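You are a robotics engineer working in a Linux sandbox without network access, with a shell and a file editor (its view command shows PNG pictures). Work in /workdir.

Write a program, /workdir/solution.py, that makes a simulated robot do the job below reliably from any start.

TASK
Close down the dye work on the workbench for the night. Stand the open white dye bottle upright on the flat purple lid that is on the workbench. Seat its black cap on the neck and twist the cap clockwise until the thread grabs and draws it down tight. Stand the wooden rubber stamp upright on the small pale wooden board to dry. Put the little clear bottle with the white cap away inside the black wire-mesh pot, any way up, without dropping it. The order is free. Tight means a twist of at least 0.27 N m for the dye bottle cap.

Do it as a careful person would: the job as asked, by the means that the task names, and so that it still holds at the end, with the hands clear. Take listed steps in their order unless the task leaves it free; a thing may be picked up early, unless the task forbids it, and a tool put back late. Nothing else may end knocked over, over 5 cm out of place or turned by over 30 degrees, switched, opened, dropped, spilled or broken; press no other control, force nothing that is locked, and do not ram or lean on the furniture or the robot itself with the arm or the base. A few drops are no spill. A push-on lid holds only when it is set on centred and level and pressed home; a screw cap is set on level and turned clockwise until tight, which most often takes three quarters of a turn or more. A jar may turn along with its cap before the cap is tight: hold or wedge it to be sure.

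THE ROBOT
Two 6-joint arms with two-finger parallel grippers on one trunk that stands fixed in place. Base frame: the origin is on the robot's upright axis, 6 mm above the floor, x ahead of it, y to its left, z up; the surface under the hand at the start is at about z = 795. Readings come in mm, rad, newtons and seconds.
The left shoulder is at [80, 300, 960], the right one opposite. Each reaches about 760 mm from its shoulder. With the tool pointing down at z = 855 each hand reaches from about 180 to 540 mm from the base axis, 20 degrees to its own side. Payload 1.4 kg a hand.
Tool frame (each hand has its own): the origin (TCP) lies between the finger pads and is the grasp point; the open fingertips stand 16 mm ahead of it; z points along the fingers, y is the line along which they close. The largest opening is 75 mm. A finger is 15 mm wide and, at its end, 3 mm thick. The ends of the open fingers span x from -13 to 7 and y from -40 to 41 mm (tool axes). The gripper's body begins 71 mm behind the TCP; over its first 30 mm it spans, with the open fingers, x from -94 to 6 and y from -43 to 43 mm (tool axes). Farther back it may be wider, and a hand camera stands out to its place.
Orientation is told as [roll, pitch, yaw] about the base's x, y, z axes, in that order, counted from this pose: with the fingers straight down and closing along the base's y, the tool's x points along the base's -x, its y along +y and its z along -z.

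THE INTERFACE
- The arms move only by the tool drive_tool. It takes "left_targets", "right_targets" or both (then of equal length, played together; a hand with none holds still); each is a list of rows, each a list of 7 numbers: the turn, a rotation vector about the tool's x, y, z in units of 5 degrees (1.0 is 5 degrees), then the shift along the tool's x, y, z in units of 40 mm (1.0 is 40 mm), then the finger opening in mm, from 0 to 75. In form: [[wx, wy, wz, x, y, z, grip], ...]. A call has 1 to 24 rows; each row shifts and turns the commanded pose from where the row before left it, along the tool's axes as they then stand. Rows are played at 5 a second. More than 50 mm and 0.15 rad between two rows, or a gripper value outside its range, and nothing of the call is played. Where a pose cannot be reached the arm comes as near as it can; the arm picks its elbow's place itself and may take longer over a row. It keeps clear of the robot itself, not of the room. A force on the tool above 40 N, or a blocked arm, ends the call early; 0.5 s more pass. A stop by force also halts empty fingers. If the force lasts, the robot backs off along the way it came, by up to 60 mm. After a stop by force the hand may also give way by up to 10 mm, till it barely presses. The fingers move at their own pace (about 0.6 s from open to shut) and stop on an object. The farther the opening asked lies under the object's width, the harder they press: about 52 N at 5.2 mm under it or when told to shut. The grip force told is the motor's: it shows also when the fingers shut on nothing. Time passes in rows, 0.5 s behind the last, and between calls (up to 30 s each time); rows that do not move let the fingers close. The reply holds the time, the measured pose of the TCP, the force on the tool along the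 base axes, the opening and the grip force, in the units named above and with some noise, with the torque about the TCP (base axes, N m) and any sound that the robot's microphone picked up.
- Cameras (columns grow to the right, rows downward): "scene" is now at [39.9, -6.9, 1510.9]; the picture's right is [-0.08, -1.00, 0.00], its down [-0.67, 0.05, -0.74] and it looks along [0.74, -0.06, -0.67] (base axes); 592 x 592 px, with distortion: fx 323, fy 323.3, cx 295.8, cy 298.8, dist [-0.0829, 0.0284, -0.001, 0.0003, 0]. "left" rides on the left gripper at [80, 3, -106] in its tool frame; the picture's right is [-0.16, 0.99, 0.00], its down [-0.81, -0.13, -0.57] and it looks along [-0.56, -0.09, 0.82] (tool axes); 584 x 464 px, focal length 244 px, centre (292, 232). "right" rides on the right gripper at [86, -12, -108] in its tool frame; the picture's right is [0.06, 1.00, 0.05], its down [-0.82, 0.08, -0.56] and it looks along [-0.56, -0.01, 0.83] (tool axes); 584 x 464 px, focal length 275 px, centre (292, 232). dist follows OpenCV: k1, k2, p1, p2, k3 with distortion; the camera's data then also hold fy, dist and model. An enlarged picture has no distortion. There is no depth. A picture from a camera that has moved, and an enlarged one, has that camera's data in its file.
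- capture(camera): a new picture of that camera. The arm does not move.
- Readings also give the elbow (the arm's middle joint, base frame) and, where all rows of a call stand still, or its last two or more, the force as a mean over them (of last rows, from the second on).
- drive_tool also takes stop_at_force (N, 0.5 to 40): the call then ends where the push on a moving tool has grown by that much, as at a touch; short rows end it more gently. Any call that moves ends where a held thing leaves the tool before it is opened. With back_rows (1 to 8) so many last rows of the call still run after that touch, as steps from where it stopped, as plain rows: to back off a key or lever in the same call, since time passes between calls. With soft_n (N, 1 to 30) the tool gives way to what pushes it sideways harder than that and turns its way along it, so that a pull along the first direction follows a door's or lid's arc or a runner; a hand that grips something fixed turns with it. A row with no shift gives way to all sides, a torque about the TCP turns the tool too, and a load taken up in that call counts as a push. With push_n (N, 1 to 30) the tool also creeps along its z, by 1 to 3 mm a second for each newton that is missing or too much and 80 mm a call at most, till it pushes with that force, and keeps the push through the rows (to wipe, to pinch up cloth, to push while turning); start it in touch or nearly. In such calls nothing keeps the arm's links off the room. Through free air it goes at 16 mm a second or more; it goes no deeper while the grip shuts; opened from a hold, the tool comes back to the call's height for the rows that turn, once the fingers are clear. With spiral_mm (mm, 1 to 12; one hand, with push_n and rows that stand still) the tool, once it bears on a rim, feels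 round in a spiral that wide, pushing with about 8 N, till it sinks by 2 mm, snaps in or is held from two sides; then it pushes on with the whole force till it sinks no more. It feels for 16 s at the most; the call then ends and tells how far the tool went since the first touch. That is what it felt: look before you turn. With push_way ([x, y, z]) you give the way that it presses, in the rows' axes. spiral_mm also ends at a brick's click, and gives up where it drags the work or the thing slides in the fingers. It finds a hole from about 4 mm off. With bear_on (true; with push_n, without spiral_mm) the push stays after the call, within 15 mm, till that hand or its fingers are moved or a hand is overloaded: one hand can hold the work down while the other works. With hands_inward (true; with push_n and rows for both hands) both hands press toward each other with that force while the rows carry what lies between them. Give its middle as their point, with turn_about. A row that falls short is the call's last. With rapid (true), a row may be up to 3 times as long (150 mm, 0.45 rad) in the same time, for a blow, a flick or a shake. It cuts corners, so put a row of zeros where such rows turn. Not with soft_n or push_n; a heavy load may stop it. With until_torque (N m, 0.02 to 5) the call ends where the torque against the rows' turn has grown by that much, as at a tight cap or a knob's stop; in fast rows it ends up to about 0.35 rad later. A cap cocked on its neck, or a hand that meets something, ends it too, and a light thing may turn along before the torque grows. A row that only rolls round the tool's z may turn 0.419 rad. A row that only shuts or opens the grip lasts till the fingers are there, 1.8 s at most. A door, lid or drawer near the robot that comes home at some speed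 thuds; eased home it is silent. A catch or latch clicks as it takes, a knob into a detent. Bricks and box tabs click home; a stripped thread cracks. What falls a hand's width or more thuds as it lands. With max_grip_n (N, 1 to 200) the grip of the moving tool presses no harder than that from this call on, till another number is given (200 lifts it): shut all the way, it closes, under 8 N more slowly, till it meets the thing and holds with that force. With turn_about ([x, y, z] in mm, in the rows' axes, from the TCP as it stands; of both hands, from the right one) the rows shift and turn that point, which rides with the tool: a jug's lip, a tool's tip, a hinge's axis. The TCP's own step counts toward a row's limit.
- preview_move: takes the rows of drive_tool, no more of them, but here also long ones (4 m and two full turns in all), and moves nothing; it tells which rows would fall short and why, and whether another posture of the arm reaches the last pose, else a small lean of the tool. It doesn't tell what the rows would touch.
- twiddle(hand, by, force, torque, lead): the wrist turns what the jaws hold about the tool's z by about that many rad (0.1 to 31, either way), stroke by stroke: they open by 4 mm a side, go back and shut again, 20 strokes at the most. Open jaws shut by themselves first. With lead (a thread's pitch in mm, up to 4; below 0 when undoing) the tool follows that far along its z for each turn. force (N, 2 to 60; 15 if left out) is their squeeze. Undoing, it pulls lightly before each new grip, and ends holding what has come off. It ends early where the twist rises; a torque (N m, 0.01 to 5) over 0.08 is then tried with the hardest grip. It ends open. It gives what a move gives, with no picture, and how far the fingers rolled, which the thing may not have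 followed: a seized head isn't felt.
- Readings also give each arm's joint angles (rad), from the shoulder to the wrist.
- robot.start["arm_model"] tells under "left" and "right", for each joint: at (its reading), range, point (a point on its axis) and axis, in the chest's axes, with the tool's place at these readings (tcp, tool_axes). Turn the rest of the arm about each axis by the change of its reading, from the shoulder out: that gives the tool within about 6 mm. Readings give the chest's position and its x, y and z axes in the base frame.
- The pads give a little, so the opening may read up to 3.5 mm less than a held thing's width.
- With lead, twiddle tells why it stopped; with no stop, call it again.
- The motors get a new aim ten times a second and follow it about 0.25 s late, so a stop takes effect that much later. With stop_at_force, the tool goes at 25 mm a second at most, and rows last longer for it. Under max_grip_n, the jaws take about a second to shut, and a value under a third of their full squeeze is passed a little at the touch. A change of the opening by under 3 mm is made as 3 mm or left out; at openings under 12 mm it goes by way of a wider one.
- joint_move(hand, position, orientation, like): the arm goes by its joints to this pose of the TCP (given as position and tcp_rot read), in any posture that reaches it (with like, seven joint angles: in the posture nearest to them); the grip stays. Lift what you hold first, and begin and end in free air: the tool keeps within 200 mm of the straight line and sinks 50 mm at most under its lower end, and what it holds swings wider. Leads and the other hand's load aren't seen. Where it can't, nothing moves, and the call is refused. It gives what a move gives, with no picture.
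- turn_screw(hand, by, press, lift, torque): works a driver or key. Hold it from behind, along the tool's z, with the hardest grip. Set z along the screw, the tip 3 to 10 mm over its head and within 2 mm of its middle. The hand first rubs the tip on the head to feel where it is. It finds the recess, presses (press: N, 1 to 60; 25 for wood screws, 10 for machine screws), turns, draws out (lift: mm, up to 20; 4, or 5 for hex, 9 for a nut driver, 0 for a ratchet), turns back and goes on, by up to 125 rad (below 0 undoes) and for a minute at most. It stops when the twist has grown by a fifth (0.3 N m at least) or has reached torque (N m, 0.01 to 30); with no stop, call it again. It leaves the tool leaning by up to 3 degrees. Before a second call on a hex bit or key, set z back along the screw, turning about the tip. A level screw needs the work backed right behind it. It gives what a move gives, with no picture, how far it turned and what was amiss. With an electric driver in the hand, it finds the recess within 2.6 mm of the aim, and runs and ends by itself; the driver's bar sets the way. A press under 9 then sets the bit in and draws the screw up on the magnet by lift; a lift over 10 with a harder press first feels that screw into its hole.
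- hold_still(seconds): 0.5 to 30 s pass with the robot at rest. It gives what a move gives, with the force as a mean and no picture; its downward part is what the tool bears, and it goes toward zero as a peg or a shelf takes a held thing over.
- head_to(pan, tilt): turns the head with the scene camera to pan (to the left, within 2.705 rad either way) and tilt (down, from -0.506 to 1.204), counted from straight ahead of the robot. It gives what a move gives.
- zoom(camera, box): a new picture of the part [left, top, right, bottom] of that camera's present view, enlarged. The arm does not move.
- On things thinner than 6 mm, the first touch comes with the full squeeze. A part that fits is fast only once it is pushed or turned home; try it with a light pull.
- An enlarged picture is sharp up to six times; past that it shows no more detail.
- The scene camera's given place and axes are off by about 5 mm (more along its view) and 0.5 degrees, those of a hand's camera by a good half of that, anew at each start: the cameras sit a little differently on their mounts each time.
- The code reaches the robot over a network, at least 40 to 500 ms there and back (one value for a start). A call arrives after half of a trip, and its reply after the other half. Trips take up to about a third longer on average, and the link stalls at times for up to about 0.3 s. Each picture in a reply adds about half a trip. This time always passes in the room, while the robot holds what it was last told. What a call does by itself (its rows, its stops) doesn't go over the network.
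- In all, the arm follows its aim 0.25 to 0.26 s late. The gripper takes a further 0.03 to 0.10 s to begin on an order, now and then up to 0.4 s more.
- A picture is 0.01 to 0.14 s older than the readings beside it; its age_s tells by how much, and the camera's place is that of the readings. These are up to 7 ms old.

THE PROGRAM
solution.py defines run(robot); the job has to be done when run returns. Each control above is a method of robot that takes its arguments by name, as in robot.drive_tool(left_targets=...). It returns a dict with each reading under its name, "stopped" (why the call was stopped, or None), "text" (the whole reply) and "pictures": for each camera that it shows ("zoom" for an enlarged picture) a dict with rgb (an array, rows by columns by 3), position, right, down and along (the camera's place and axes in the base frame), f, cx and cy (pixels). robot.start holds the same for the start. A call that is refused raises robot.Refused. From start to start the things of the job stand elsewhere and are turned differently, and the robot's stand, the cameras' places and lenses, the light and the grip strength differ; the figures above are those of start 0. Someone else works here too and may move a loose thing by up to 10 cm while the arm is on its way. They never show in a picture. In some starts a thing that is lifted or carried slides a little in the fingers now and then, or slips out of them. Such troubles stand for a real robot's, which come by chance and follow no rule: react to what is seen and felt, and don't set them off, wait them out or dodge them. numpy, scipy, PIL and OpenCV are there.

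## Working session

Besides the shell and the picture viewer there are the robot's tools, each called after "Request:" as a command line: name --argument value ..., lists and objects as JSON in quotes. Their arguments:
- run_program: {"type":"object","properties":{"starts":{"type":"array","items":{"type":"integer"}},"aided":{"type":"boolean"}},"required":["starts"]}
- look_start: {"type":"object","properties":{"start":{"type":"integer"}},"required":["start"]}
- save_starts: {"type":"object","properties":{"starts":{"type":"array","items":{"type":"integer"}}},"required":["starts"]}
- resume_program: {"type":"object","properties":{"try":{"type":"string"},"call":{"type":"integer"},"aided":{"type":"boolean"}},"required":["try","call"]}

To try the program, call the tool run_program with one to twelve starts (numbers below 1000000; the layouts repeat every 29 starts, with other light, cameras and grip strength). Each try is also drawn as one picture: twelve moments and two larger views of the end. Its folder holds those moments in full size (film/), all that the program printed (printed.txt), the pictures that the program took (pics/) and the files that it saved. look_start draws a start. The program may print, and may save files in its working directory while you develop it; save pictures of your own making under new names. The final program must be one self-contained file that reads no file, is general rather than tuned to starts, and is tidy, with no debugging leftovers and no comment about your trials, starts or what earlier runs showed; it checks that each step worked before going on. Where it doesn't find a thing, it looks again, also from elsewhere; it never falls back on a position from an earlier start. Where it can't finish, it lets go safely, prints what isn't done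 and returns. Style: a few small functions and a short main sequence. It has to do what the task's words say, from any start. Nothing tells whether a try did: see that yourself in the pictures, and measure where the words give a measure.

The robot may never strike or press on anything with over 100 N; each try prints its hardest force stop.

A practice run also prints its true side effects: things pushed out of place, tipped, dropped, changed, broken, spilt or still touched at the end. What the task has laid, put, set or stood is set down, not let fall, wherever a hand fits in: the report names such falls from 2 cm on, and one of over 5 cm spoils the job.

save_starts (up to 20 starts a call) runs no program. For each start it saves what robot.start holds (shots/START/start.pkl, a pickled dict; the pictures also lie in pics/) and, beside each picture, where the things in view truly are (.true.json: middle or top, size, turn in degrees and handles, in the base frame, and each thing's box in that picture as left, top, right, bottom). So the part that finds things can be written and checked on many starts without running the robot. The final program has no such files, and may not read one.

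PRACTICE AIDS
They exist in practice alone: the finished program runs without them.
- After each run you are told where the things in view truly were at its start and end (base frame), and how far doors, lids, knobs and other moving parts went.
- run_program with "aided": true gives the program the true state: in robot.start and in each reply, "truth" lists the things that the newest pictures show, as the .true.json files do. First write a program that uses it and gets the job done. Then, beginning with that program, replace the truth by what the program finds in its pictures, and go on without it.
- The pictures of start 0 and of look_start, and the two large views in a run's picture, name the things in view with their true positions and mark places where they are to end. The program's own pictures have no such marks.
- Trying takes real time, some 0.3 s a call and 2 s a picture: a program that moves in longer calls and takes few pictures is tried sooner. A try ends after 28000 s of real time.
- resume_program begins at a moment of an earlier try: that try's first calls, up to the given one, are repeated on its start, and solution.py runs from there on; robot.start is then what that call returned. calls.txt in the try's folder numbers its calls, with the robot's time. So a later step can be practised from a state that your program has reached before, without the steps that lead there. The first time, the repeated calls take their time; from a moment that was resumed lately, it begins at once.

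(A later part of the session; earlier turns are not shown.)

```bash
cd /workdir/dev; cat p6_bench.py p7_plan.py
```

```text
from p5_hand import *  #dev


# --------------------------------------------------------------------- bench

# The match above which a thing counts as seen. Things come before those that may stand on them.
SURE = {"lid": 0.58, "board": 0.54, "pot": 0.52, "stamp": 0.42, "dye": 0.42, "clear": 0.33, "cap": 0.62}

# What each thing belongs on, how far above that one's foot, and how far off its middle it may be.
Goal = namedtuple("Goal", "onto height slack")
GOALS = {"stamp": Goal("board", 9, 16), "cap": Goal("dye", 131, 15), "dye": Goal("lid", 20, 20),
         "clear": Goal("pot", 4, 40)}


class Bench:
    """The workbench and the poses of the things on it, as the head camera sees them."""

    def __init__(self, robot):
        self.robot, self.things, self.level = robot, {}, 795.0
        self.capped = self.tight = False
        self.focal = robot.start["pictures"]["scene"]["f"]
        robot.head_to(pan=float(robot.start["head pan, tilt"][0]), tilt=0.8)

    def zoom(self, column, row, half):
        box = np.clip([column - half, row - half, column + half, row + half], 0, 592).astype(int).tolist()
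        return View(self.robot.zoom(camera="scene", box=box)["pictures"]["zoom"])

    def close_up(self, name):
        seen = self.head.axes @ (self.place(name) + KINDS[name].height / 2 * UP - self.head.eye)
        return self.zoom(*np.clip(296 + self.focal * seen[:2] / seen[2], 60, 532), 60)

    def survey(self):
        """Finds all things anew with the head camera."""
        half = min(0.3 * self.focal, 104)
        tiles = [self.zoom(296 + 1.8 * k * half, 296, half) for k in (0, -1, 1)]
        self.head, view = tiles[0], top_view(tiles, self.level)
        masks, before = colours(view), self.things
        self.things, self.capped = {}, self.tight
        if not before:
            self.find_top(view, masks)
        for name in self.missing():
            self.find(view, masks, name, before.get(name))
        log('survey', self.capped, *[f'{n}{a[:3, 3] - self.level * UP}' for n, a in self.things.items()])  #dev

    def find_top(self, view, masks):
        """Finds the places on the bench within reach, its height and its front edge."""
        rim = wood_rim(masks["wood"])
        inside = cv2.fillConvexPoly(np.zeros_like(view.open), rim, 1)
        places = view.on_level(2.0 * np.argwhere(inside[::2, ::2])[:, ::-1], self.level)
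        self.places = places[np.hypot(places[:, 0] - 60, np.abs(places[:, 1]) - 300) < 830]
        fits = {name: search(view, masks, name, self.places) for name in SURE}
        self.level = np.median([at[2, 3] for name, (match, at) in fits.items() if match > SURE[name]] or self.level)
        self.places[:, 2], corners = self.level, view.on_level(rim, self.level)
        sides = np.cross(np.roll(corners, -1, 0) - corners, UP)
        front = np.argmax(sides @ -view.axes[1])
        self.edge, self.inward = corners[front], unit(sides[front])
        log('level', self.level, self.edge, self.inward * 100)  #dev

    def find(self, view, masks, name, before=None, doubt=1.0):
        """Seeks a thing on the free places. Where it stood before, it may be partly covered by now."""
        places = self.places.copy()
        places[:, 2] = self.ground(name, places)
        match, at = search(view, masks, name, places[self.gap_to_things(places, GOALS.get(name, ())[:1]) > 10])
        log('  find', name, match)  #dev
        if before is not None:
            near = before[:3, 3] + grid(np.arange(-20, 21, 2), np.arange(-20, 21, 2), [0])
            again = best_fit(view, name, near, [bearing(before[:3, 0])])
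            log('  refind', name, again[0])  #dev
            if again[0] > match - 0.03:
                (match, at), doubt = again, 0.75
        if match > doubt * SURE[name]:
            middle = KINDS[name].height / 2 * UP
            at[:3, 3] = view.on_level(view.pixels(moved(at, middle)), self.ground(name, at[:3, 3]) + middle[2]) - middle
            self.things[name] = at
        if self.in_place("cap"):
            self.capped = True
            del self.things["cap"]

    def missing(self):
        return [name for name in SURE if name not in self.things and not (name == "cap" and self.capped)]

    def ground(self, name, places):
        """The height at which a thing would stand at each place."""
        goal = GOALS.get(name)
        if not goal or goal.onto not in self.things:
            return self.level
        return np.where(self.gap_beside(goal.onto, places) < 0, self.place(goal.onto)[2] + goal.height, self.level)

    def place(self, name):
        if name not in self.things:
            raise Setback(f"the {name} is not to be seen")
        return self.things[name][:3, 3]

    def in_place(self, name):
        onto, _, slack = GOALS[name]
        return {name, onto} <= self.things.keys() and norm((self.place(name) - self.place(onto))[:2]) < slack

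    def depth(self, points):
        return (points - self.edge) @ self.inward

    def gap_to_top(self, points):
        return np.maximum(points[..., 2] - self.level, -self.depth(points))

    def gap_beside(self, name, points):
        beyond = np.abs(moved(inv(self.things[name]), points)[..., :2]) - KINDS[name].half_sides
        return norm(np.maximum(beyond, 0), axis=-1) - KINDS[name].radius

    def gap_to_things(self, points, but):
        gap = np.full(points.shape[:-1], np.inf)
        for name in self.things.keys() - but:
            above = points[..., 2] - self.place(name)[2] - KINDS[name].height
            gap = np.minimum(gap, np.maximum(self.gap_beside(name, points), above))
        return gap
from p6_bench import *  #dev


# ------------------------------------------------------------------ planning

# Where a thing is gripped (height, and how far short of its axis), its width there, the force and the leans that suit.
Grip = namedtuple("Grip", "height short width force leans")
GRIPS = {"dye": Grip(85, 0, 56, 35, (44, 71)), "clear": Grip(145, 0, 28, 20, (32, 77)),
         "stamp": Grip(62, 0, 31, 25, (32, 72)), "cap": Grip(17, 4, 32, 30, (38, 54))}
HOVER = 90
AWKWARD, HOPELESS = 30, 500


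def strain(bench, hand, stances, but=()):
    """For each stance, a cost that soars as the hand nears a thing, the bench or the end of its reach."""
    poses, fingers = poses_of(stances), np.vstack(hand.fingers())
    points = np.vstack([fingers, hand.body()]) @ poses[:, :3, :3].transpose(0, 2, 1) + poses[:, None, :3, 3]
    gaps = [bench.gap_to_things(points, but).min(1) - 25, 2 * (hand.joint_room(stances) - 12),
            bench.gap_to_top(points[:, len(fingers):]).min(1) - (30 if hand.load else 12)]
    return np.exp(np.minimum(np.array(gaps) / -6, 30)).sum(0)


def plan_route(bench, hand, goal, but):
    """The corners of a short route that keeps clear of the things, and a load low over the bench."""
    def drawn_in(end, radius):
        out = (end[:3] - hand.base) * [1, 1, 0]
        return end - stance(unit(out) * max(norm(out) - radius, 0))

    def rated(route):
        way = hand.path([start, *route], 0.7)
        costs = strain(bench, hand, way, but) + 0.2
        for at in hand.load.values():
            feet = (poses_of(way) @ at)[:, :3, 3]
            costs += (feet[:, 2] - bench.level) / 50 + np.clip(35 - bench.depth(feet), 0, 60) / 10
        return costs.sum(), route

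    start, routes = hand.now, [[goal]]
    for lift, radius in grid([0, 40, 80, 130, 180], [800, 600, 500, 400, 300]):
        tops = [raised(end, max(start[2], goal[2]) + lift - end[2]) for end in (start, goal)]
        inner = [drawn_in(top, radius) for top in tops]
        routes += [[*inner, goal], [tops[0], *inner, goal], [*inner, tops[1], goal]]
    cost, route = min(map(rated, routes), key=lambda each: each[0])
    chance = np.random.default_rng(0)
    for _ in range(300 if cost > 12 else 0):
        corners = np.array(route if len(route) > 1 else np.linspace(start, goal, 5)[1:])
        corners[chance.integers(len(corners) - 1)] += chance.normal(0, [70, 70, 50, 0.3, 0]) * chance.random()
        cost, route = min((cost, route), rated(corners), key=lambda each: each[0])
    log('travel', hand.side, cost, *[r[:3].round() for r in route])  #dev
    return route


def travel(bench, hand, goal, but=(), within=np.inf):
    """Goes to a stance; with a load slowly and in short legs, as the arm sags more the farther it reaches."""
    way = hand.path([hand.now, *plan_route(bench, hand, goal, but)], 0.5 if hand.load else 0.9)
    *legs, last = np.array_split(way, len(way) // 6 + 1 if hand.load else 1)
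    for leg in legs:
        hand.go(*leg)
    hand.go(*last, within=within)


def stances_round(bench, hand, place, name, but):
    """The stances from which a thing at that place may be gripped, by lean and yaw, and their costs."""
    grip = GRIPS[name]
    leans, turns = rad(np.arange(*grip.leans, 3)), rad(np.arange(-60, 61, 6))
    lean, turn = grid(leans, turns).T
    yaw = bearing(place - hand.base) + turn
    stances = np.column_stack([place + grip.height * UP - grip.short * heading(yaw), yaw, lean])
    passed = [raised(stances, 25), *(backed(stances, by) for by in np.linspace(0, HOVER, 4))]
    costs = np.max([strain(bench, hand, part, but) for part in passed], 0) + turn ** 2 + 2 * (lean - leans.mean()) ** 2
    return stances.reshape(len(leans), -1, 5), costs.reshape(len(leans), -1)


Plan = namedtuple("Plan", "cost hand grasp release")


def plan_transfer(bench, hand, name, place, onto):
    """The best stances for that hand to take the thing and to stand it at the place."""
    grasps, grasp_costs = stances_round(bench, hand, bench.place(name), name, [name])
    releases, release_costs = stances_round(bench, hand, place, name, [name, onto] if onto == "pot" else [name])
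    if onto == "pot":
        above = raised(releases.reshape(-1, 5), KINDS[onto].height + 20)
        release_costs += strain(bench, hand, above).reshape(release_costs.shape)
    costs = grasp_costs[:, :, None] + release_costs[:, None]
    if onto == "board":
        wanted = bearing(bench.things[onto][:3, 1]) - bearing(bench.things[name][:3, 0])
        costs += 1.5 * np.sin(releases[:, None, :, 3] - grasps[:, :, None, 3] - wanted) ** 2
    lean, first, second = np.unravel_index(costs.argmin(), costs.shape)
    return Plan(costs.min(), hand, grasps[lean, first], releases[lean, second])


HOLD_HEIGHT, STROKE = 38, rad(66)


def hold_stance(hand, place):
    return stance(place + HOLD_HEIGHT * UP, bearing(place - hand.base), rad(90))


def stroke_stances(holder, place, lean, height=150):
    """The stances through which the cap on a bottle at that place is turned in one stroke."""
    yaws = bearing(place - holder.base) + rad(42) + np.linspace(STROKE, 0, 7)
    return np.array([stance(place + height * UP - GRIPS["cap"].short * heading(yaw), yaw, lean) for yaw in yaws])


def plan_capping(bench, left, right, place):
    """The cost of capping the dye bottle at that place, and the best stance to take the cap."""
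    bench = copy(bench)
    bench.things = dict(bench.things, dye=pose(place))
    strokes = np.array([stroke_stances(left, place, lean) for lean in rad(np.arange(*GRIPS["cap"].leans, 3))])
    grasps, costs = (strokes[:, :1], 0) if bench.capped else stances_round(bench, right, bench.place("cap"), "cap", ["cap"])
    costs = costs + np.array([[strain(bench, right, raised(stroke, 35), ["dye"]).max()] for stroke in strokes])
    hold = hold_stance(left, place)
    costs += strain(bench, left, [hold, backed(hold, 60)], ["dye"]).sum()
    costs += np.exp((62 - bench.gap_to_things(place, ["dye"])) / 6) + np.exp((52 - bench.depth(place)) / 8)
    return costs.min(), grasps.reshape(-1, 5)[costs.argmin()]


def work_spot(bench, left, right):
    """A place by the front edge where the left hand can hold the dye bottle low while the right turns the cap."""
    def cost(place):
        return plan_capping(bench, left, right, place)[0] + norm(place - present) / 500

    present = bench.place("dye")
    places = bench.edge + grid([42, 56], np.arange(-1500, 1500, 20)) @ [bench.inward, np.cross(UP, bench.inward)]
    best = min(places[np.argsort(np.abs(norm(places - left.base, axis=1) - 690))[:30]], key=cost)
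    log('spots', cost(best), best, cost(present), bench.depth(present))  #dev
    return present if bench.depth(present) < 80 and cost(present) < 3 * cost(best) + 20 else best


def relay_spot(bench, hands, name):
    """A free place that both hands reach with ease."""
    places = bench.places[::7]
    reach = np.max([norm(places - hand.base, axis=1) for hand in hands], 0)
    gaps = [bench.gap_to_things(places, [name]) - 50, bench.depth(places) - 50,
            *((bench.gap_beside(tall, places) - 80) / 2 for tall in bench.things.keys() & {"dye", "pot", "clear"} - {name})]
    return places[np.argmin(reach / 25 + np.exp(np.array(gaps) / -8).sum(0))]
```

```bash
cd /workdir/dev; cat p8_steps.py job.py; cat build.py; cat lg
```

```text
from p7_plan import *  #dev


# ------------------------------------------------------------------- looking

MOUTH = KINDS["dye"].height * UP


def overview(bench, hand):
    """Looks over the bench with a hand's camera: to find how the hand truly lies, and any thing the head missed."""
    if not bench.things:
        raise Setback("none of the things is to be seen")
    toward = bearing(np.mean([at[:3, 3] for at in bench.things.values()], 0) - hand.base)
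    travel(bench, hand, stance(hand.base * [1, 1, 0] + 320 * heading(toward) + (bench.level + 240) * UP, toward, rad(35)))
    hand.twist, hand.shift = np.eye(4), np.zeros(3)
    view = hand.view()
    points, across = (part[::5] for part in view.outlines(bench.things))
    turns = rad(grid(np.arange(-10, 10, 0.5), np.arange(-8, 8, 0.5), np.arange(-7.5, 8, 1.5))) @ view.axes
    turned = (points - view.eye) @ Rotation.from_rotvec(-turns).as_matrix() + view.eye
    strength = view.edge_strength(view.pixels(turned), across)
    seen = about(view.eye, turns[np.sum(strength / (strength + 0.03), 1).argmax()])
    for reaches in ((8, 8, 6, 6, 4, 4, 3, 3), (3, 2, 2, 1.5, 1.5, 1.2, 1.2)):
        things = {name: seen @ at for name, at in bench.things.items()}
        seen = view.fit(things, hand.at[:3, 3], np.repeat([0.05, 8], 3), reaches) @ seen
    hand.correct(seen)
    log('cal', hand.side, view.match({n: seen @ a for n, a in bench.things.items()}, STILL)[0], np.degrees(turn_of(hand.twist)), hand.shift)  #dev
    for name in bench.missing():
        view = hand.view()
        bench.find(view, colours(view), name, doubt=1.22)


def spot(view, name, at, span=24, tilt=0.03):
    """The match and the pose of a thing that the view shows near the given pose."""
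    rough = view.reduced(max(view.focal / norm(skin(name, at).mean(0) - view.eye) / 1.3, 1))
    steps = np.arange(-span, span + 0.1, 1.5)
    shifts = grid(steps, steps, np.linspace(-span, span, 7)) @ view.axes
    at = pose(shifts[np.argmax(rough.match({name: at}, shifts) - norm(shifts, axis=1) / 500)]) @ at
    for each in (rough, view):
        at = each.fit({name: at}, skin(name, at).mean(0), np.array([tilt, tilt, 0.03, 5, 5, 5])) @ at
    return view.match({name: at}, STILL)[0], at


def sight(bench, hand, name, limit):
    """Checks that a thing is within so many mm of its place, and takes the hand's bearings from it."""
    expected, middle = bench.things[name], UP * KINDS[name].height * 0.8
    view = hand.view(moved(expected, middle) if name in ("cap", "clear") else None)
    match, at = spot(view, name, expected, 0.75 * limit)
    miss = moved(at, middle) - moved(expected, middle)
    log('sight', name, match, miss, 'shift', hand.shift - miss); keep(view, name, at, expected)  #dev
    if match < min(SURE[name], 0.5) or norm(miss) > limit:
        raise Setback(f"the {name} is no longer where it was")
    hand.correct(pose(miss))


def displacement(view, name, expected):
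    """How far beside its expected pose the head camera sees a thing; None where it is hidden."""
    shown = view.sample(view.open, view.pixels(outline(name, expected, view.eye)[0])[None]).mean()
    match, at = spot(view, name, expected, tilt=0.05)
    log('displ', name, shown, match, view.on_level(view.pixels(at[:3, 3]), expected[2, 3]) - expected[:3, 3]); keep(view, name, at, expected)  #dev
    if shown < 0.35:
        return None
    if match < 0.25:
        raise Setback(f"the {name} is not where it should be")
    return view.on_level(view.pixels(at[:3, 3]), expected[2, 3]) - expected[:3, 3]


def aim_at(bench, hand, name, onto):
    """The shift that centres the held thing over its goal, as the head camera sees the two."""
    view = bench.close_up(onto)
    *arm, load = hand.bulk()
    for part in arm:
        view.hide(part)
    held = displacement(view, name, hand.at @ hand.load[name]) if onto == "pot" else None
    view.hide(load)
    goal = displacement(view, onto, bench.things[onto])
    if goal is not None and norm(goal) > 8:
        raise Setback(f"the {onto} is no longer where it was")
    return np.zeros(3) if held is None else -held


def cap_offset(bench, hand):
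    """How far the held cap's rim is from the dye bottle's mouth. The hand takes its bearings from the bottle."""
    cap = hand.at @ hand.load["cap"]
    view = hand.view(close_to=cap[:3, 3] - 10 * UP)
    cap_match, cap = spot(view, "cap", cap, 12, 0.04)
    keep(view, 'cap', cap, cap)  #dev
    view.hide(skin("cap", cap))
    neck_match, neck = spot(view, "neck", bench.things["dye"], 18)
    keep(view, 'neck', neck, bench.things["dye"]); T = _SPY[0].truth  #dev
    log('OFFSET', cap_match, neck_match, cap[:3, 3] - moved(neck, MOUTH), 'true', 'cap' in T and np.subtract(T['cap']['centre'], T['dye']['centre']) - 78.5 * UP, 'yaw', np.degrees(hand.now[3]), 'corr', moved(neck, MOUTH) - moved(bench.things["dye"], MOUTH))  #dev
    if min(cap_match, neck_match) < 0.3:
        raise Setback("the cap or the dye bottle is not where it should be")
    hand.load["cap"] = inv(hand.at) @ cap
    hand.correct(pose(moved(neck, MOUTH) - bench.place("dye") - MOUTH))
    return cap[:3, 3] - moved(neck, MOUTH)


# ------------------------------------------------------------- moving things

def holds(hand, name):
    return abs(hand.told("opening") + 1.5 - GRIPS[name].width) < 5


def shut_on(hand, name, force):
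    hand.jaws(0, force)
    if not holds(hand, name):
        raise Setback(f"the fingers missed the {name}")


def take_hold(bench, hand, name, grasp):
    """Closes in on a thing by sight and grips it."""
    hand.grip = min(GRIPS[name].width + 32, OPEN)
    travel(bench, hand, backed(grasp, HOVER), within=10)
    sight(bench, hand, name, 36)
    hand.go(backed(grasp, 45), pace=0.5, within=4)
    sight(bench, hand, name, 12)
    hand.go(grasp, pace=0.4, within=2.5)
    shut_on(hand, name, GRIPS[name].force)
    hand.load, hand.taken_at = {name: inv(hand.at) @ bench.things.pop(name)}, grasp


def pick(bench, hand, name, grasp):
    take_hold(bench, hand, name, grasp)
    hand.go(raised(grasp, 15), pace=0.3)
    hand.go(raised(grasp, 30), pace=0.3, within=6)


def lower(hand, goal, step=4):
    """Goes down over the goal in small steps till what the hand holds rests on something."""
    for _ in range(80):
        height = hand.now[2]
        hand.go(raised(goal, height - step - goal[2]))
        if height < goal[2] - 30 or hand.lead[2] < -12 and height - hand.now[2] < 0.3 * step:
            break


def let_go(bench, hand):
    """Opens the fingers and draws them back."""
    hand.relax()
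    hand.jaws(min(hand.told("opening") + 32, OPEN))
    bench.things.update({name: hand.at @ at for name, at in hand.load.items()})
    hand.load = {}
    way = [backed(hand.now, by) for by in range(0, HOVER + 1, 10)]
    room = hand.joint_room(way)
    hand.go(way[np.flatnonzero(room >= min(room[0], 8))[-1]], pace=0.4)


def carry_out(bench, plan, name, onto=None):
    """Picks a thing up and sets it down as planned."""
    log('PLAN', name, onto, plan.cost, plan.hand.side, plan.grasp[:3], np.degrees(plan.grasp[3:]), plan.release[:3], np.degrees(plan.release[3:]))  #dev
    cost, hand, grasp, release = plan
    if cost > HOPELESS:
        raise Setback(f"no hand can move the {name} safely")
    pick(bench, hand, name, grasp)
    above = 125 if onto == "pot" else 35
    travel(bench, hand, raised(release, above), within=5)
    if not holds(hand, name):
        raise Setback(f"the {name} has slipped")
    if onto:
        release = release + stance(aim_at(bench, hand, name, onto))
        hand.go(raised(release, above - 5), within=4)
    lower(hand, release)
    log('lowered', hand.now[2] - release[2])  #dev
    if abs(hand.now[2] - release[2]) > 22:
        raise Setback(f"the {name} does not come to rest at the right height")
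    let_go(bench, hand)


def bring(bench, hands, name):
    """Stands a thing on or in its goal; if neither arm reaches both, at a place between the arms for now."""
    def best_plan(place, support):
        return min((plan_transfer(bench, hand, name, place, support) for hand in hands), key=lambda plan: plan.cost)

    onto, height, _ = GOALS[name]
    plan, relay = best_plan(bench.place(onto) + height * UP, onto), relay_spot(bench, hands, name)
    if plan.cost < AWKWARD or norm(relay - bench.place(name)) < 40:
        carry_out(bench, plan, name, onto)
    else:
        carry_out(bench, best_plan(relay, None), name)


# ------------------------------------------------------------------- capping

def hold_bottle(bench, hand):
    hold = hold_stance(hand, bench.place("dye"))
    hand.grip = OPEN
    travel(bench, hand, backed(hold, HOVER) + stance(70 * UP, 0, rad(-28)), within=10)
    sight(bench, hand, "dye", 30)
    travel(bench, hand, backed(hold, 55), but=["dye"], within=3)
    hand.go(hold, pace=0.4, within=3)
    shut_on(hand, "dye", 200)


def seat_cap(bench, hand):
    """Centres the cap over the neck by sight and lowers it till it is seen to sit on the thread."""
    for _ in range(14):
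        offset = cap_offset(bench, hand)
        if offset[2] < -6 and norm(offset[:2]) < 7:
            bench.things["cap"] = pose(moved(hand.at, hand.load.pop("cap")[:3, 3]))
            return
        centred = hand.now - stance(offset)
        if norm(offset[:2]) > 1.2 or offset[2] > 12:
            hand.go(raised(centred, 6), within=0.8)
        else:
            lower(hand, centred, step=2.5)
    raise Setback("the cap does not go onto the neck")


def turn_cap(hand, centre, angle, rows, **options):
    """Turns clockwise about the upright through the centre. Returns why the arm stopped short, if it did."""
    turns = np.linspace(0, -angle, rows + 1)[1:]
    return hand.play([about(centre - hand.shift, turn * UP) @ hand.aim for turn in turns], **options)


def tighten(bench, hand, holder):
    """Turns the cap stroke by stroke till both arms feel well over the twist that is asked for."""
    start = hand.now
    for _ in range(10):
        centre = hand.now[:3] + GRIPS["cap"].short * heading(hand.now[3])
        if turn_cap(hand, centre, STROKE, 16, until_torque=0.5):
            turn_cap(hand, centre, rad(9), 8)
            log('TORQUE', hand.told("torque").tolist(), hand.reply[f"{holder.side}_torque"], holder.told("torque").tolist())  #dev
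            if hand.told("torque")[2] > 0.5 and hand.reply[f"{holder.side}_torque"][2] < -0.2:
                return
        hand.relax()
        hand.jaws(60)
        hand.go(start, within=2.5)
        sight(bench, hand, "cap", 15)
        hand.go(start, within=2)
        shut_on(hand, "cap", 42)
        hand.play([pose(-8 * UP) @ hand.aim])
    raise Setback("the cap does not get tight")


def close_dye(bench, hands):
    """Screws the cap on; if the bottle is not where both hands can work on it, brings it there for now."""
    left, right = hands
    place = work_spot(bench, left, right)
    if norm(place - bench.place("dye")) > 10:
        return carry_out(bench, plan_transfer(bench, right, "dye", place, None), "dye")
    cost, grasp = plan_capping(bench, left, right, bench.place("dye"))
    if cost > HOPELESS:
        raise Setback("the hands can't get at the cap and the dye bottle safely")
    log('PLAN cap', cost, grasp[:3], np.degrees(grasp[3:]))  #dev
    if bench.capped:
        hold_bottle(bench, left)
        bench.things["cap"] = pose(bench.place("dye") + GOALS["cap"].height * UP)
        take_hold(bench, right, "cap", grasp)
    else:
        pick(bench, right, "cap", grasp)
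        over = stroke_stances(left, bench.place("dye"), grasp[4], 177)[0]
        travel(bench, right, raised(over, 10), within=6)
        hold_bottle(bench, left)
        right.go(over, within=3)
    checkpoint('over', bench, *hands)  #dev
    seat_cap(bench, right)
    tighten(bench, right, left)
    bench.tight = True
    let_go(bench, right)
    let_go(bench, left)


# ----------------------------------------------------------------------- job

def free_hand(bench, hand):
    """After a setback: sets the load down where it came from, lets go and draws back."""
    if any(holds(hand, name) for name in hand.load):
        with suppress(Setback):
            hand.go(raised(hand.now, 25), pace=0.3, within=6)
        with suppress(Setback):
            travel(bench, hand, raised(hand.taken_at, 35), within=5)
    with suppress(Setback):
        if hand.load and hand.told("opening") > 10:
            lower(hand, raised(hand.now, -200))
    with suppress(Setback):
        if norm(hand.now - hand.rest) > 60:
            let_go(bench, hand)


def park(bench, hand):
    if norm(hand.now - hand.rest) > 60:
        with suppress(Setback):
            travel(bench, hand, hand.rest)
        hand.go_home()


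def undone(bench):
    return [name for name in GOALS if not (bench.tight if name == "cap" else bench.in_place(name))]


def run(robot):
    robot = Spy(robot)  #dev
    bench, hands = Bench(robot), [Hand(robot, side) for side in ("left", "right")]
    for hand in hands:
        hand.move(raised(hand.now, 90), hand.rest)
    work(bench, hands)


def work(bench, hands, unsure=True):
    tries = Counter()
    while True:
        bench.survey()
        ready = [name for name in undone(bench) if tries[name] < 8 and (name != "dye" or bench.tight)]
        if not ready:
            break
        name = min(ready, key=lambda each: tries[each] // 3)
        tries[name] += 1
        checkpoint(f'{name}{tries[name]}', bench, *hands)  #dev
        try:
            for hand in hands if unsure else ():
                overview(bench, hand)
                park(bench, hand)
            close_dye(bench, hands) if name == "cap" else bring(bench, hands, name)
            unsure = False
        except Setback as setback:
            log('SETBACK', setback); [bench.robot.capture(camera=c) for c in ('left', 'right', 'scene')]  #dev
            print(f"Setback: {setback}")
            unsure = True
        for hand in sorted(hands, key=lambda each: len(each.load)):
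            if unsure:
                free_hand(bench, hand)
            park(bench, hand)
    for name in undone(bench):
        print(f"Not done: the {name} on the {GOALS[name].onto}")
import sys,re,glob,os
os.chdir('/workdir/dev')
final='--final' in sys.argv
files=sorted(glob.glob('p[0-9]_*.py'))+([] if final else ['devlog.py'])+[a for a in sys.argv[1:] if a!='--final']
out=''
for f in files:
    for l in open(f):
        if '#dev' in l and (final or l.startswith('from p')): continue
        out+=l
compile(out,'s','exec')
open('/workdir/solution.py','w').write(out)
#!/bin/sh
grep -E "$2" /workdir/runs/$1/log.txt | sed 's/  */ /g; s/\[ /[/g; s/\.0\([],]\)/\1/g; s/,//g' | cut -c1-${3:-220}
```

```bash
cd /workdir/dev; cat devlog.py; ls ../runs | tail -12; for s in 103 105 106; do echo == $s; ./lg 024_start$s "PLAN|SETBACK|sight|survey|cal |TORQUE|lowered|displ" 200; done
```

```text
# dev logging
_LOG = open("log.txt", "w")
np.set_printoptions(precision=1, suppress=True, linewidth=220)
_SHORT = {'small bottle':'clear','pen pot':'pot','dye bottle':'dye','roller box lid':'lid','dye bottle cap':'cap','rubber stamp':'stamp','test board':'board'}
def log(*a):
    print(*[round(float(x), 2) if isinstance(x, (float, np.floating)) else x for x in a], file=_LOG, flush=True)
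class Spy:
    def __init__(s, robot): s._r = robot; s.start = robot.start; s.Refused = robot.Refused; s.n = 0; s.truth = {}; s.shown = {}; _SPY.append(s)
    def __getattr__(s, name):
        def call(**k):
            r = getattr(s._r, name)(**k); s.n += 1
            for h in ('left', 'right'):
                if h + '_targets' in k or k.get('hand') == h:
                    o = {a: b for a, b in k.items() if not a.endswith('targets')}
                    extra = [l for l in r['text'].split('\n') if not l.startswith(('left_', 'right_', 'time', 'chest', 'head', 'left joints', 'right joints'))]
                    log(f"  #{s.n} t{r['time']} {h[0]} n{len(k.get(h + '_targets', []))}", np.array(r[h + '_position']), np.degrees(r[h + '_tcp_rot']), 'F', np.array(r[h + '_contact_force']), 'T', r[h + '_torque'], 'g', r[h + '_opening'], r[h + '_finger_force'], o or '', extra or '')
            if name in ('capture', 'zoom'):
                news = []
                for t in r.get('truth') or []:
                    n = _SHORT.get(t['name'])
                    if n:
                        s.truth[n] = t; d = f"{n}{[int(x) for x in t['centre']]} y{t.get('yaw')} t{t.get('tilt')}"
                        if s.shown.get(n) != d: s.shown[n] = d; news.append(d)
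                log(f"  #{s.n} {name} {k['camera']}", *news)
            return r
        return call
import pickle, os
_KEPT = []
def keep(view, name, at, expected):
    _KEPT.append(dict(n=_SPY[0].n, name=name, at=at.copy(), expected=expected.copy(), open=np.packbits(view.open > 0, axis=1), png=cv2.imencode('.png', view.rgb)[1],
                      cam=dict(position=view.eye, right=view.axes[0], down=view.axes[1], along=view.axes[2], f=view.focal, cx=view.centre[0] + .5, cy=view.centre[1] + .5)))
    with open('kept.pkl', 'ab') as f: pickle.dump(_KEPT.pop(), f)
_SPY = []
def checkpoint(tag, *objs):
    log('CHECKPOINT', tag, _SPY[0].n)
    pickle.dump((_SPY[0].n, _SPY[0].start, [(type(o).__name__, {k: ((v.eye, v.axes) if k == 'head' else v) for k, v in o.__dict__.items() if k != 'robot'}) for o in objs]), open(f'cp_{tag}.pkl', 'wb'))
def restore(robot, path):
    robot.n, robot.start, objs = pickle.load(open('/workdir/runs/' + path, 'rb')); out = []
    for cls, d in objs:
        o = object.__new__(globals()[cls]); o.__dict__.update(d); o.robot = robot; out.append(o)
        if 'head' in d: o.head = namedtuple('H', 'eye axes')(*d['head'])
    return out
023_start39
023_start40
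023_start41
023_start54
024_start101
024_start103
024_start104
024_start105
024_start106
024_start107
024_start108
024_start96
== 103
survey False lid[654.7 -146.7 0. ] board[659.8 48.6 0. ] pot[552.3 -317.1 0. ] stamp[566.6 70.3 0. ] dye[675. -319. 0.] clear[746.4 209.1 0. ] cap[576.6 -238.1 0. ]
cal left 0.63 [0.3 5. 3.7] [4.5 14.2 -9.5]
cal right 0.67 [0.2 -1.7 -1. ] [-3. 4.9 8. ]
PLAN stamp board 0.4 left [566.6 70.3 863. ] [-42.4 53. ] [659.8 48.6 872. ] [-4.7 53. ]
sight stamp 0.71 [-2.6 9.2 8.6] shift [7.1 4.9 -18.1]
sight stamp 0.6 [-0.3 -4.6 -0.3] shift [7.4 9.5 -17.8]
displ board 0.69 0.58 [0.5 -0.2 0. ]
lowered 1.79
survey False lid[654.7 -146.8 0. ] board[659.8 48.3 0. ] pot[552.3 -317.2 0. ] stamp[660.6 48.8 9. ] dye[675. -319. 0.] clear[746.6 209.3 0. ] cap[576.6 -238.1 0. ]
PLAN dye None 1.75 right [675. -319. 886.] [28.2 47. ] [551.3 -95.8 886. ] [22.6 47. ]
sight dye 0.63 [-0.3 11.8 3.8] shift [-2.7 -7. 4.2]
sight dye 0.7 [1.3 -0.2 0.2] shift [-4. -6.8 4. ]
lowered -0.25
survey False lid[654.7 -146.8 0. ] board[659.8 48.4 0. ] pot[552.1 -317.1 0. ] stamp[660.6 48.9 9. ] dye[554.2 -91.3 0. ] clear[746.5 209.2 0. ] cap[576.6 -238.1 0. ]
PLAN cap 160.42 [573.6 -235.5 818. ] [-41.2 53. ]
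SETBACK the right arm was stopped: out of reach
survey False lid[654.7 -146.8 0. ] board[659.8 48.4 0. ] pot[552.1 -317.1 0. ] stamp[660.6 48.8 9. ] dye[554.2 -91.3 0. ] clear[746.7 209.3 0. ] cap[576.6 -238.2 0. ]
cal left 0.62 [-0.1 4.2 4.2] [1.7 14.8 -15.9]
cal right 0.64 [0.5 -2.6 -1.4] [-5.7 5. 2.7]
PLAN cap 77.63 [573.6 -235.5 818. ] [-41.2 53. ]
sight cap 0.83 [-4.9 1.2 2.6] shift [-0.7 3.9 0.1]
sight cap 0.79 [0.3 0.1 -1.1] shift [-1. 3.8 1.3]
sight dye 0.69 [-10.1 8.3 8.7] shift [11.8 6.6 -24.7]
sight cap 0.82 [-0.8 -3.4 -0.2] shift [-0.9 2.5 2.8]
sight cap 0.81 [-0.6 -1.1 -0.6] shift [-0.2 3.6 3.5]
sight cap 0.87 [0.4 0.6 -0.8] shift [-0.6 3. 4.3]
sight cap 0.83 [-0.2 -0.3 -1. ] shift [-0.4 3.3 5.2]
sight cap 0.86 [0.5 0.4 -0.5] shift [-0.9 2.9 5.8]
TORQUE [-0.12 0.12 0.69] [-0.1 -0.07 -0.57] [0.01 -0.04 -0.01]
survey True lid[654.8 -146.7 0. ] board[659.8 48.4 0. ] pot[563.8 -414.4 0. ] stamp[660.6 48.9 9. ] dye[553.2 -90.7 0. ] clear[746.7 209.3 0. ]
PLAN dye lid 0.01 right [553.2 -90.7 886. ] [23. 56.] [654.8 -146.7 906. ] [14.5 56. ]
sight dye 0.62 [-0.4 -1.2 3.3] shift [-0.5 4.1 2.5]
sight dye 0.61 [-0.3 1.1 0.1] shift [-0.2 2.9 2.4]
displ lid 0.92 0.74 [0. 0.2 0. ]
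lowered -1.27
survey True lid[654.7 -146.8 0. ] board[659.8 48.4 0. ] pot[563.8 -414.4 0. ] stamp[660.7 48.9 9. ] dye[659.7 -151.3 20. ] clear[746.6 209.2 0. ]
PLAN clear None 0.13 left [746.6 209.2 946. ] [-7.5 62. ] [569.5 -1.7 946. ] [-30.6 62. ]
sight clear 0.57 [-0.2 6. -0.8] shift [12. 0.6 -23.9]
sight clear 0.61 [0.8 0.1 -0.8] shift [11.3 0.5 -23.1]
lowered -2.73
survey True lid[654.6 -146.9 0. ] board[659.7 48.4 0. ] pot[563.8 -414.4 0. ] stamp[660.6 48.9 9. ] dye[659.7 -151.2 20. ] clear[574.3 -1.5 0. ]
PLAN clear pot 0.0 right [574.3 -1.5 946. ] [30.1 53. ] [563.8 -414.4 950. ] [-12.8 53. ]
sight clear 0.62 [2.8 -0.7 0.1] shift [-3. 3.6 2.3]
sight clear 0.55 [-0.3 0.4 0.1] shift [-2.7 3.3 2.1]
displ clear 0.74 0.46 [3. -4.3 0. ]
displ pot 0.88 0.72 [-0. 0.6 0. ]
lowered -1.31
survey True lid[654.6 -146.8 0. ] board[659.8 48.4 0. ] pot[563.7 -414.3 0. ] stamp[660.7 48.8 9. ] dye[659.6 -151.2 20. ] clear[560.2 -411. 4. ]
== 105
survey False lid[629.6 11.4 0. ] board[593.1 167.7 0. ] pot[644.6 -329.7 0. ] stamp[547.8 272.6 0. ] dye[668.6 -208.8 0. ] clear[690.2 275.1 0. ] cap[560.4 -114. 0. ]
cal left 0.68 [-1.1 0.1 -1.6] [3.9 -4. -4.8]
cal right 0.71 [1.1 0.7 -4.1] [4.2 -12.1 2.5]
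PLAN stamp board 0.2 left [547.8 272.6 863.3] [-21.2 53. ] [593.1 167.7 872.3] [-1.9 53. ]
sight stamp 0.63 [4.3 -0.8 0.3] shift [-0.4 -3.2 -5.1]
sight stamp 0.7 [-0.3 0. -0.6] shift [-0.1 -3.3 -4.5]
displ board 0.72 0.66 [0.6 0.5 0. ]
lowered 2.52
survey False lid[629.6 11.4 0. ] board[593.1 167.7 0. ] pot[644.6 -329.8 0. ] stamp[594.6 167.3 9. ] dye[668.7 -208.8 0. ] clear[690.1 275.1 0. ] cap[560.4 -114. 0. ]
PLAN dye None 0.34 right [668.7 -208.8 886.3] [-15.5 56. ] [522.7 -246.8 886.3] [6.6 56. ]
sight dye 0.61 [4.4 -9.9 5.2] shift [-0.2 -2.1 -2.7]
sight dye 0.72 [0.5 0.6 1. ] shift [-0.7 -2.7 -3.7]
lowered -0.2
survey False lid[629.5 11.4 0. ] board[593.1 167.8 0. ] pot[644.3 -329.6 0. ] stamp[594.5 167.2 9. ] dye[522.9 -249. 0. ] clear[690.3 275.2 0. ] cap[560.4 -114. 0. ]
PLAN cap 4.56 [556.5 -115. 818.3] [14.4 50. ]
sight cap 0.85 [-0.2 5.7 -1.8] shift [-0.6 -8.4 -1.9]
sight cap 0.81 [-1.2 -0.9 0.8] shift [0.6 -7.6 -2.6]
sight dye 0.76 [-5.6 -0.9 8.6] shift [5.5 -2.3 -13. ]
SETBACK the cap does not go onto the neck
survey False lid[629.5 11.4 0. ] board[593.1 167.7 0. ] pot[644.1 -329.5 0. ] stamp[594.5 167.2 9. ] dye[524.4 -248. 0. ] clear[690.1 275. 0. ] cap[554.7 -109.7 0. ]
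cal left 0.64 [-1.3 -0.3 -1.3] [2.1 -2.8 -7.5]
cal right 0.7 [1.7 -0.2 -4.2] [-0.2 -9.6 -2.4]
PLAN cap 4.1 [550.8 -110.7 818.3] [15.1 47. ]
sight cap 0.87 [1.6 -1.9 0.1] shift [-1.7 -7.7 -2.5]
sight cap 0.84 [-1.9 -0.2 0.3] shift [0.2 -7.5 -2.7]
sight dye 0.77 [-3.8 -1.4 6.4] shift [5.9 -1.5 -13.9]
sight cap 0.72 [-1.7 -0.8 -0. ] shift [5.5 -13.6 -3.8]
sight cap 0.75 [0. 0.1 -0.5] shift [5.4 -13.7 -3.2]
sight cap 0.73 [-0. -0.7 -0.8] shift [5.5 -13. -2.4]
TORQUE [0.13 -0.16 0.57] [-0.35 -0.11 -0.46] [0.02 0.05 -0.04]
survey True lid[629.5 11.4 0. ] board[593.1 167.7 0. ] pot[643.7 -329.3 0. ] stamp[594.7 167.3 9. ] dye[524.6 -251.4 0. ] clear[690.3 275.2 0. ]
PLAN dye lid 0.0 right [524.6 -251.4 886.3] [6. 56.] [629.5 11.4 906.3] [28.7 56. ]
sight dye 0.63 [2.1 -7.3 4.4] shift [3.4 -5.7 -6.7]
sight dye 0.61 [0.1 -0.8 -0.5] shift [3.3 -4.9 -6.2]
displ lid 0.89 0.75 [-0.2 0.1 0. ]
lowered 5.96
survey True lid[629.6 11.3 0. ] board[593.1 167.7 0. ] pot[644.3 -329.7 0. ] stamp[594.6 167.3 9. ] dye[631.2 9.6 20. ] clear[690.3 275.2 0. ]
PLAN clear None 0.01 left [690.3 275.2 946.3] [-2.2 53. ] [540.9 -91.7 946.3] [-39.1 53. ]
sight clear 0.55 [3.1 6.7 -6.5] shift [2.9 -8.1 -7.4]
sight clear 0.52 [-0.7 -0.3 -0.3] shift [3.6 -7.9 -7.1]
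lowered 3.09
survey True lid[629.6 11.4 0. ] board[593.1 167.8 0. ] pot[644.5 -329.7 0. ] stamp[594.5 167.2 9. ] dye[631.1 9.6 20. ] clear[541.1 -84.5 0. ]
PLAN clear pot 0.01 right [541.1 -84.5 946.3] [24.1 56. ] [644.5 -329.7 950.3] [-2.9 56. ]
sight clear 0.55 [3.3 1.3 -0.6] shift [-0.1 -6.1 -5.7]
sight clear 0.53 [0.3 0.4 -0.3] shift [-0.4 -6.6 -5.4]
displ clear 0.56 0.59 [5.5 4.2 0. ]
displ pot 0.89 0.68 [0.9 -0.6 0. ]
lowered -3.07
survey True lid[629.5 11.3 0. ] board[593.1 167.8 0. ] pot[644.5 -329.7 0. ] stamp[594.6 167.2 9. ] dye[631.2 9.6 20. ] clear[648.1 -330.7 4. ]
== 106
survey False lid[404.6 -555.5 0. ] board[548.6 -490.9 0. ] pot[97.5 -695.4 0. ] stamp[594.9 -339. 0. ] dye[243.8 -715.6 0. ] clear[678.7 -292.1 0. ] cap[260.5 -635.4 0. ]
cal left 0.26 [-0.2 -6.5 -1.2] [0.9 -8.5 4.1]
cal right 0.69 [0.4 -1.2 -4.3] [-11.8 11.2 -7.9]
PLAN stamp board 0.12 right [594.9 -339. 857.3] [7.9 50. ] [548.6 -490.9 866.3] [-27.3 50. ]
sight stamp 0.65 [3.9 -2.4 -0.2] shift [-15.7 13.6 -7.7]
sight stamp 0.68 [1.9 -0.8 -0.6] shift [-17.6 14.4 -7. ]
displ board 0.85 0.65 [-0.1 0.1 0. ]
lowered 1.92
survey False lid[404.5 -555.5 0. ] board[548.5 -490.9 0. ] pot[97.5 -695.3 0. ] stamp[548.5 -487.7 9. ] dye[243.7 -715.6 0. ] clear[678.7 -292. 0. ] cap[260.4 -635.4 0. ]
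PLAN dye None 0.1 right [243.7 -715.6 880.3] [-78.2 56. ] [504.3 -308. 880.3] [-1. 56.]
sight dye 0.65 [-10.4 2.6 4.9] shift [-7.2 11.8 -11.9]
sight dye 0.65 [0.2 -1.6 0.5] shift [-7.5 13.4 -12.4]
lowered -4.85
survey False lid[404.5 -555.5 0. ] board[548.5 -490.9 0. ] pot[97.5 -695.3 0. ] stamp[548.6 -487.7 9. ] dye[503.4 -312.3 0. ] clear[678.7 -292. 0. ] cap[260.4 -635.4 0. ]
PLAN cap 0.67 [258.3 -632. 812.3] [-59.1 41. ]
sight cap 0.85 [3.1 -0.5 -2.1] shift [-10.6 13.9 -10.3]
sight cap 0.82 [-0.5 0.7 1. ] shift [-10.1 13.1 -11.3]
sight dye 0.32 [5.6 -29.2 -6.6] shift [-4.6 20.6 10.7]
SETBACK the dye is no longer where it was
survey False lid[404.6 -555.5 0. ] board[548.6 -490.9 0. ] pot[97.5 -695.3 0. ] stamp[548.6 -487.7 9. ] dye[503.4 -312.3 0. ] clear[678.7 -292. 0. ] cap[258.2 -640.9 0. ]
cal left 0.23 [-6.1 -8.2 2.5] [13.2 7.7 42.2]
cal right 0.59 [0.3 -1. -4.3] [-10.8 9.8 -8.4]
PLAN cap 15.88 [256.2 -637.5 812.3] [-59.8 41. ]
sight cap 0.85 [0.3 -3.3 1.6] shift [-11.1 13.2 -10. ]
sight cap 0.79 [-1.3 -0.5 1.2] shift [-9.8 13.7 -11.2]
sight dye 0.32 [22.7 -6.1 -8.1] shift [-9.5 13.8 50.3]
SETBACK the dye is no longer where it was
survey False lid[404.6 -555.5 0. ] board[548.6 -490.9 0. ] pot[97.5 -695.3 0. ] stamp[548.7 -487.7 9. ] dye[503.4 -312.3 0. ] clear[678.7 -292. 0. ] cap[253.6 -643.5 0. ]
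cal left 0.23 [-8. -3.3 -4.2] [25.5 17.1 -1.5]
cal right 0.6 [0.2 -1.1 -4.4] [-10.6 10.1 -8.5]
PLAN clear pot 0.26 right [678.7 -292. 940.3] [-23.2 56. ] [97.5 -695.3 944.3] [-84.6 56. ]
sight clear 0.56 [3.3 -12.3 -2.4] shift [-13.8 22.4 -6.1]
sight clear 0.59 [1.1 -0.7 0.5] shift [-14.9 23.1 -6.6]
displ clear 0.0 0.14 [-36.8 14.2 0. ]
displ pot 0.21 0.18 [-37.1 17.1 0. ]
lowered 92.04
SETBACK the clear does not come to rest at the right height
survey False lid[404.7 -555.4 0. ] board[548.6 -491. 0. ] pot[97.4 -695.4 0. ] stamp[548.7 -487.6 9. ] dye[503.4 -312.3 0. ] clear[682.2 -296.2 0. ] cap[253.7 -643.5 0. ]
cal left 0.24 [-8.4 -8.4 -2.8] [-7.7 -11.5 30.9]
cal right 0.61 [0.2 -1. -4.3] [-10.4 10. -9. ]
PLAN clear pot 0.28 right [682.2 -296.2 940.3] [-23.6 56. ] [97.4 -695.4 944.3] [-84.6 56. ]
sight clear 0.54 [2.7 -11.6 -2.7] shift [-13. 21.7 -6.3]
sight clear 0.56 [-0.2 -0.7 1.1] shift [-12.9 22.3 -7.4]
displ clear 0.0 0.25 [-45.1 9.5 0. ]
displ pot 0.22 0.19 [-34. -10.7 0. ]
lowered 6.2
survey False lid[404.6 -555.4 0. ] board[548.5 -491. 0. ] pot[97.2 -700.9 0. ] stamp[548.6 -487.6 9. ] dye[503.3 -312.3 0. ] clear[97.7 -713.5 4. ] cap[253.6 -643.4 0. ]
PLAN cap 5.11 [251.6 -640. 812.3] [-60.6 41. ]
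sight cap 0.84 [-2.4 8.2 2.6] shift [-10.5 14.1 -10. ]
sight cap 0.82 [-0.8 0.8 1.5] shift [-9.7 13.3 -11.4]
sight dye 0.27 [-7.8 0.5 14.5] shift [0.1 -11.9 16.4]
SETBACK the dye is no longer where it was
survey False lid[404.6 -555.5 0. ] board[548.6 -490.9 0. ] pot[97.2 -700.9 0. ] stamp[548.6 -487.6 9. ] dye[503.4 -312.3 0. ] clear[97.7 -713.6 4. ] cap[250.6 -647.8 0. ]
cal left 0.27 [0.5 -4.5 4.3] [-12.3 6.6 -8. ]
cal right 0.52 [0.4 -0.2 -4.4] [-9. 9.4 -6.7]
PLAN dye None 0.0 right [503.4 -312.3 880.3] [-1.6 56. ] [510.4 -284.4 880.3] [2. 56.]
sight dye 0.69 [3.1 -4.7 -1.7] shift [-12.1 14.1 -5. ]
sight dye 0.74 [0.1 -1.7 1.8] shift [-12.2 15.8 -6.8]
lowered 5.81
survey False lid[404.7 -555.4 0. ] board[548.6 -490.9 0. ] pot[97.2 -700.9 0. ] stamp[548.7 -487.6 9. ] dye[509.1 -289.6 0. ] clear[97.7 -713.6 4. ] cap[250.6 -647.7 0. ]
PLAN cap 2.82 [248.7 -644.2 812.3] [-61.3 41. ]
sight cap 0.84 [-2.2 2.9 2.4] shift [-10. 12.9 -9.2]
sight cap 0.8 [-0.6 0.4 1.8] shift [-9.4 12.5 -11. ]
sight dye 0.64 [-15.2 -10.7 23. ] shift [2.9 17.4 -31. ]
sight cap 0.81 [-0. -1.3 -0.6] shift [-12.8 9.1 -12.2]
sight cap 0.79 [-1.3 -1.8 -0.8] shift [-11.6 10.8 -11.5]
sight cap 0.73 [-1.7 -1.2 -1. ] shift [-9.9 12.1 -10.4]
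sight cap 0.77 [-3.9 -3.1 -0.2] shift [-6. 15.1 -10.2]
TORQUE [0.04 0.24 1.12] [-0.12 -0.06 -0.9] [-0.06 -0.06 -0.02]
survey True lid[404.6 -555.5 0. ] board[548.6 -490.9 0. ] pot[97.2 -700.9 0. ] stamp[548.7 -487.6 9. ] dye[497.9 -299.1 0. ] clear[97.7 -713.6 4. ]
PLAN dye lid 0.0 right [497.9 -299.1 880.3] [0.1 56. ] [404.6 -555.5 900.3] [-36.5 56. ]
sight dye 0.63 [-0.4 1.3 -2.8] shift [-5.7 13.9 -7.4]
sight dye 0.64 [1.9 1.1 0.5] shift [-7.6 12.8 -7.9]
displ lid 0.79 0.73 [-0.2 0.8 0. ]
lowered 3.46
survey True lid[404.7 -555.5 0. ] board[548.6 -490.9 0. ] pot[97.2 -700.9 0. ] stamp[548.6 -487.7 9. ] dye[403.2 -560.6 20. ] clear[97.7 -713.6 4. ]
```

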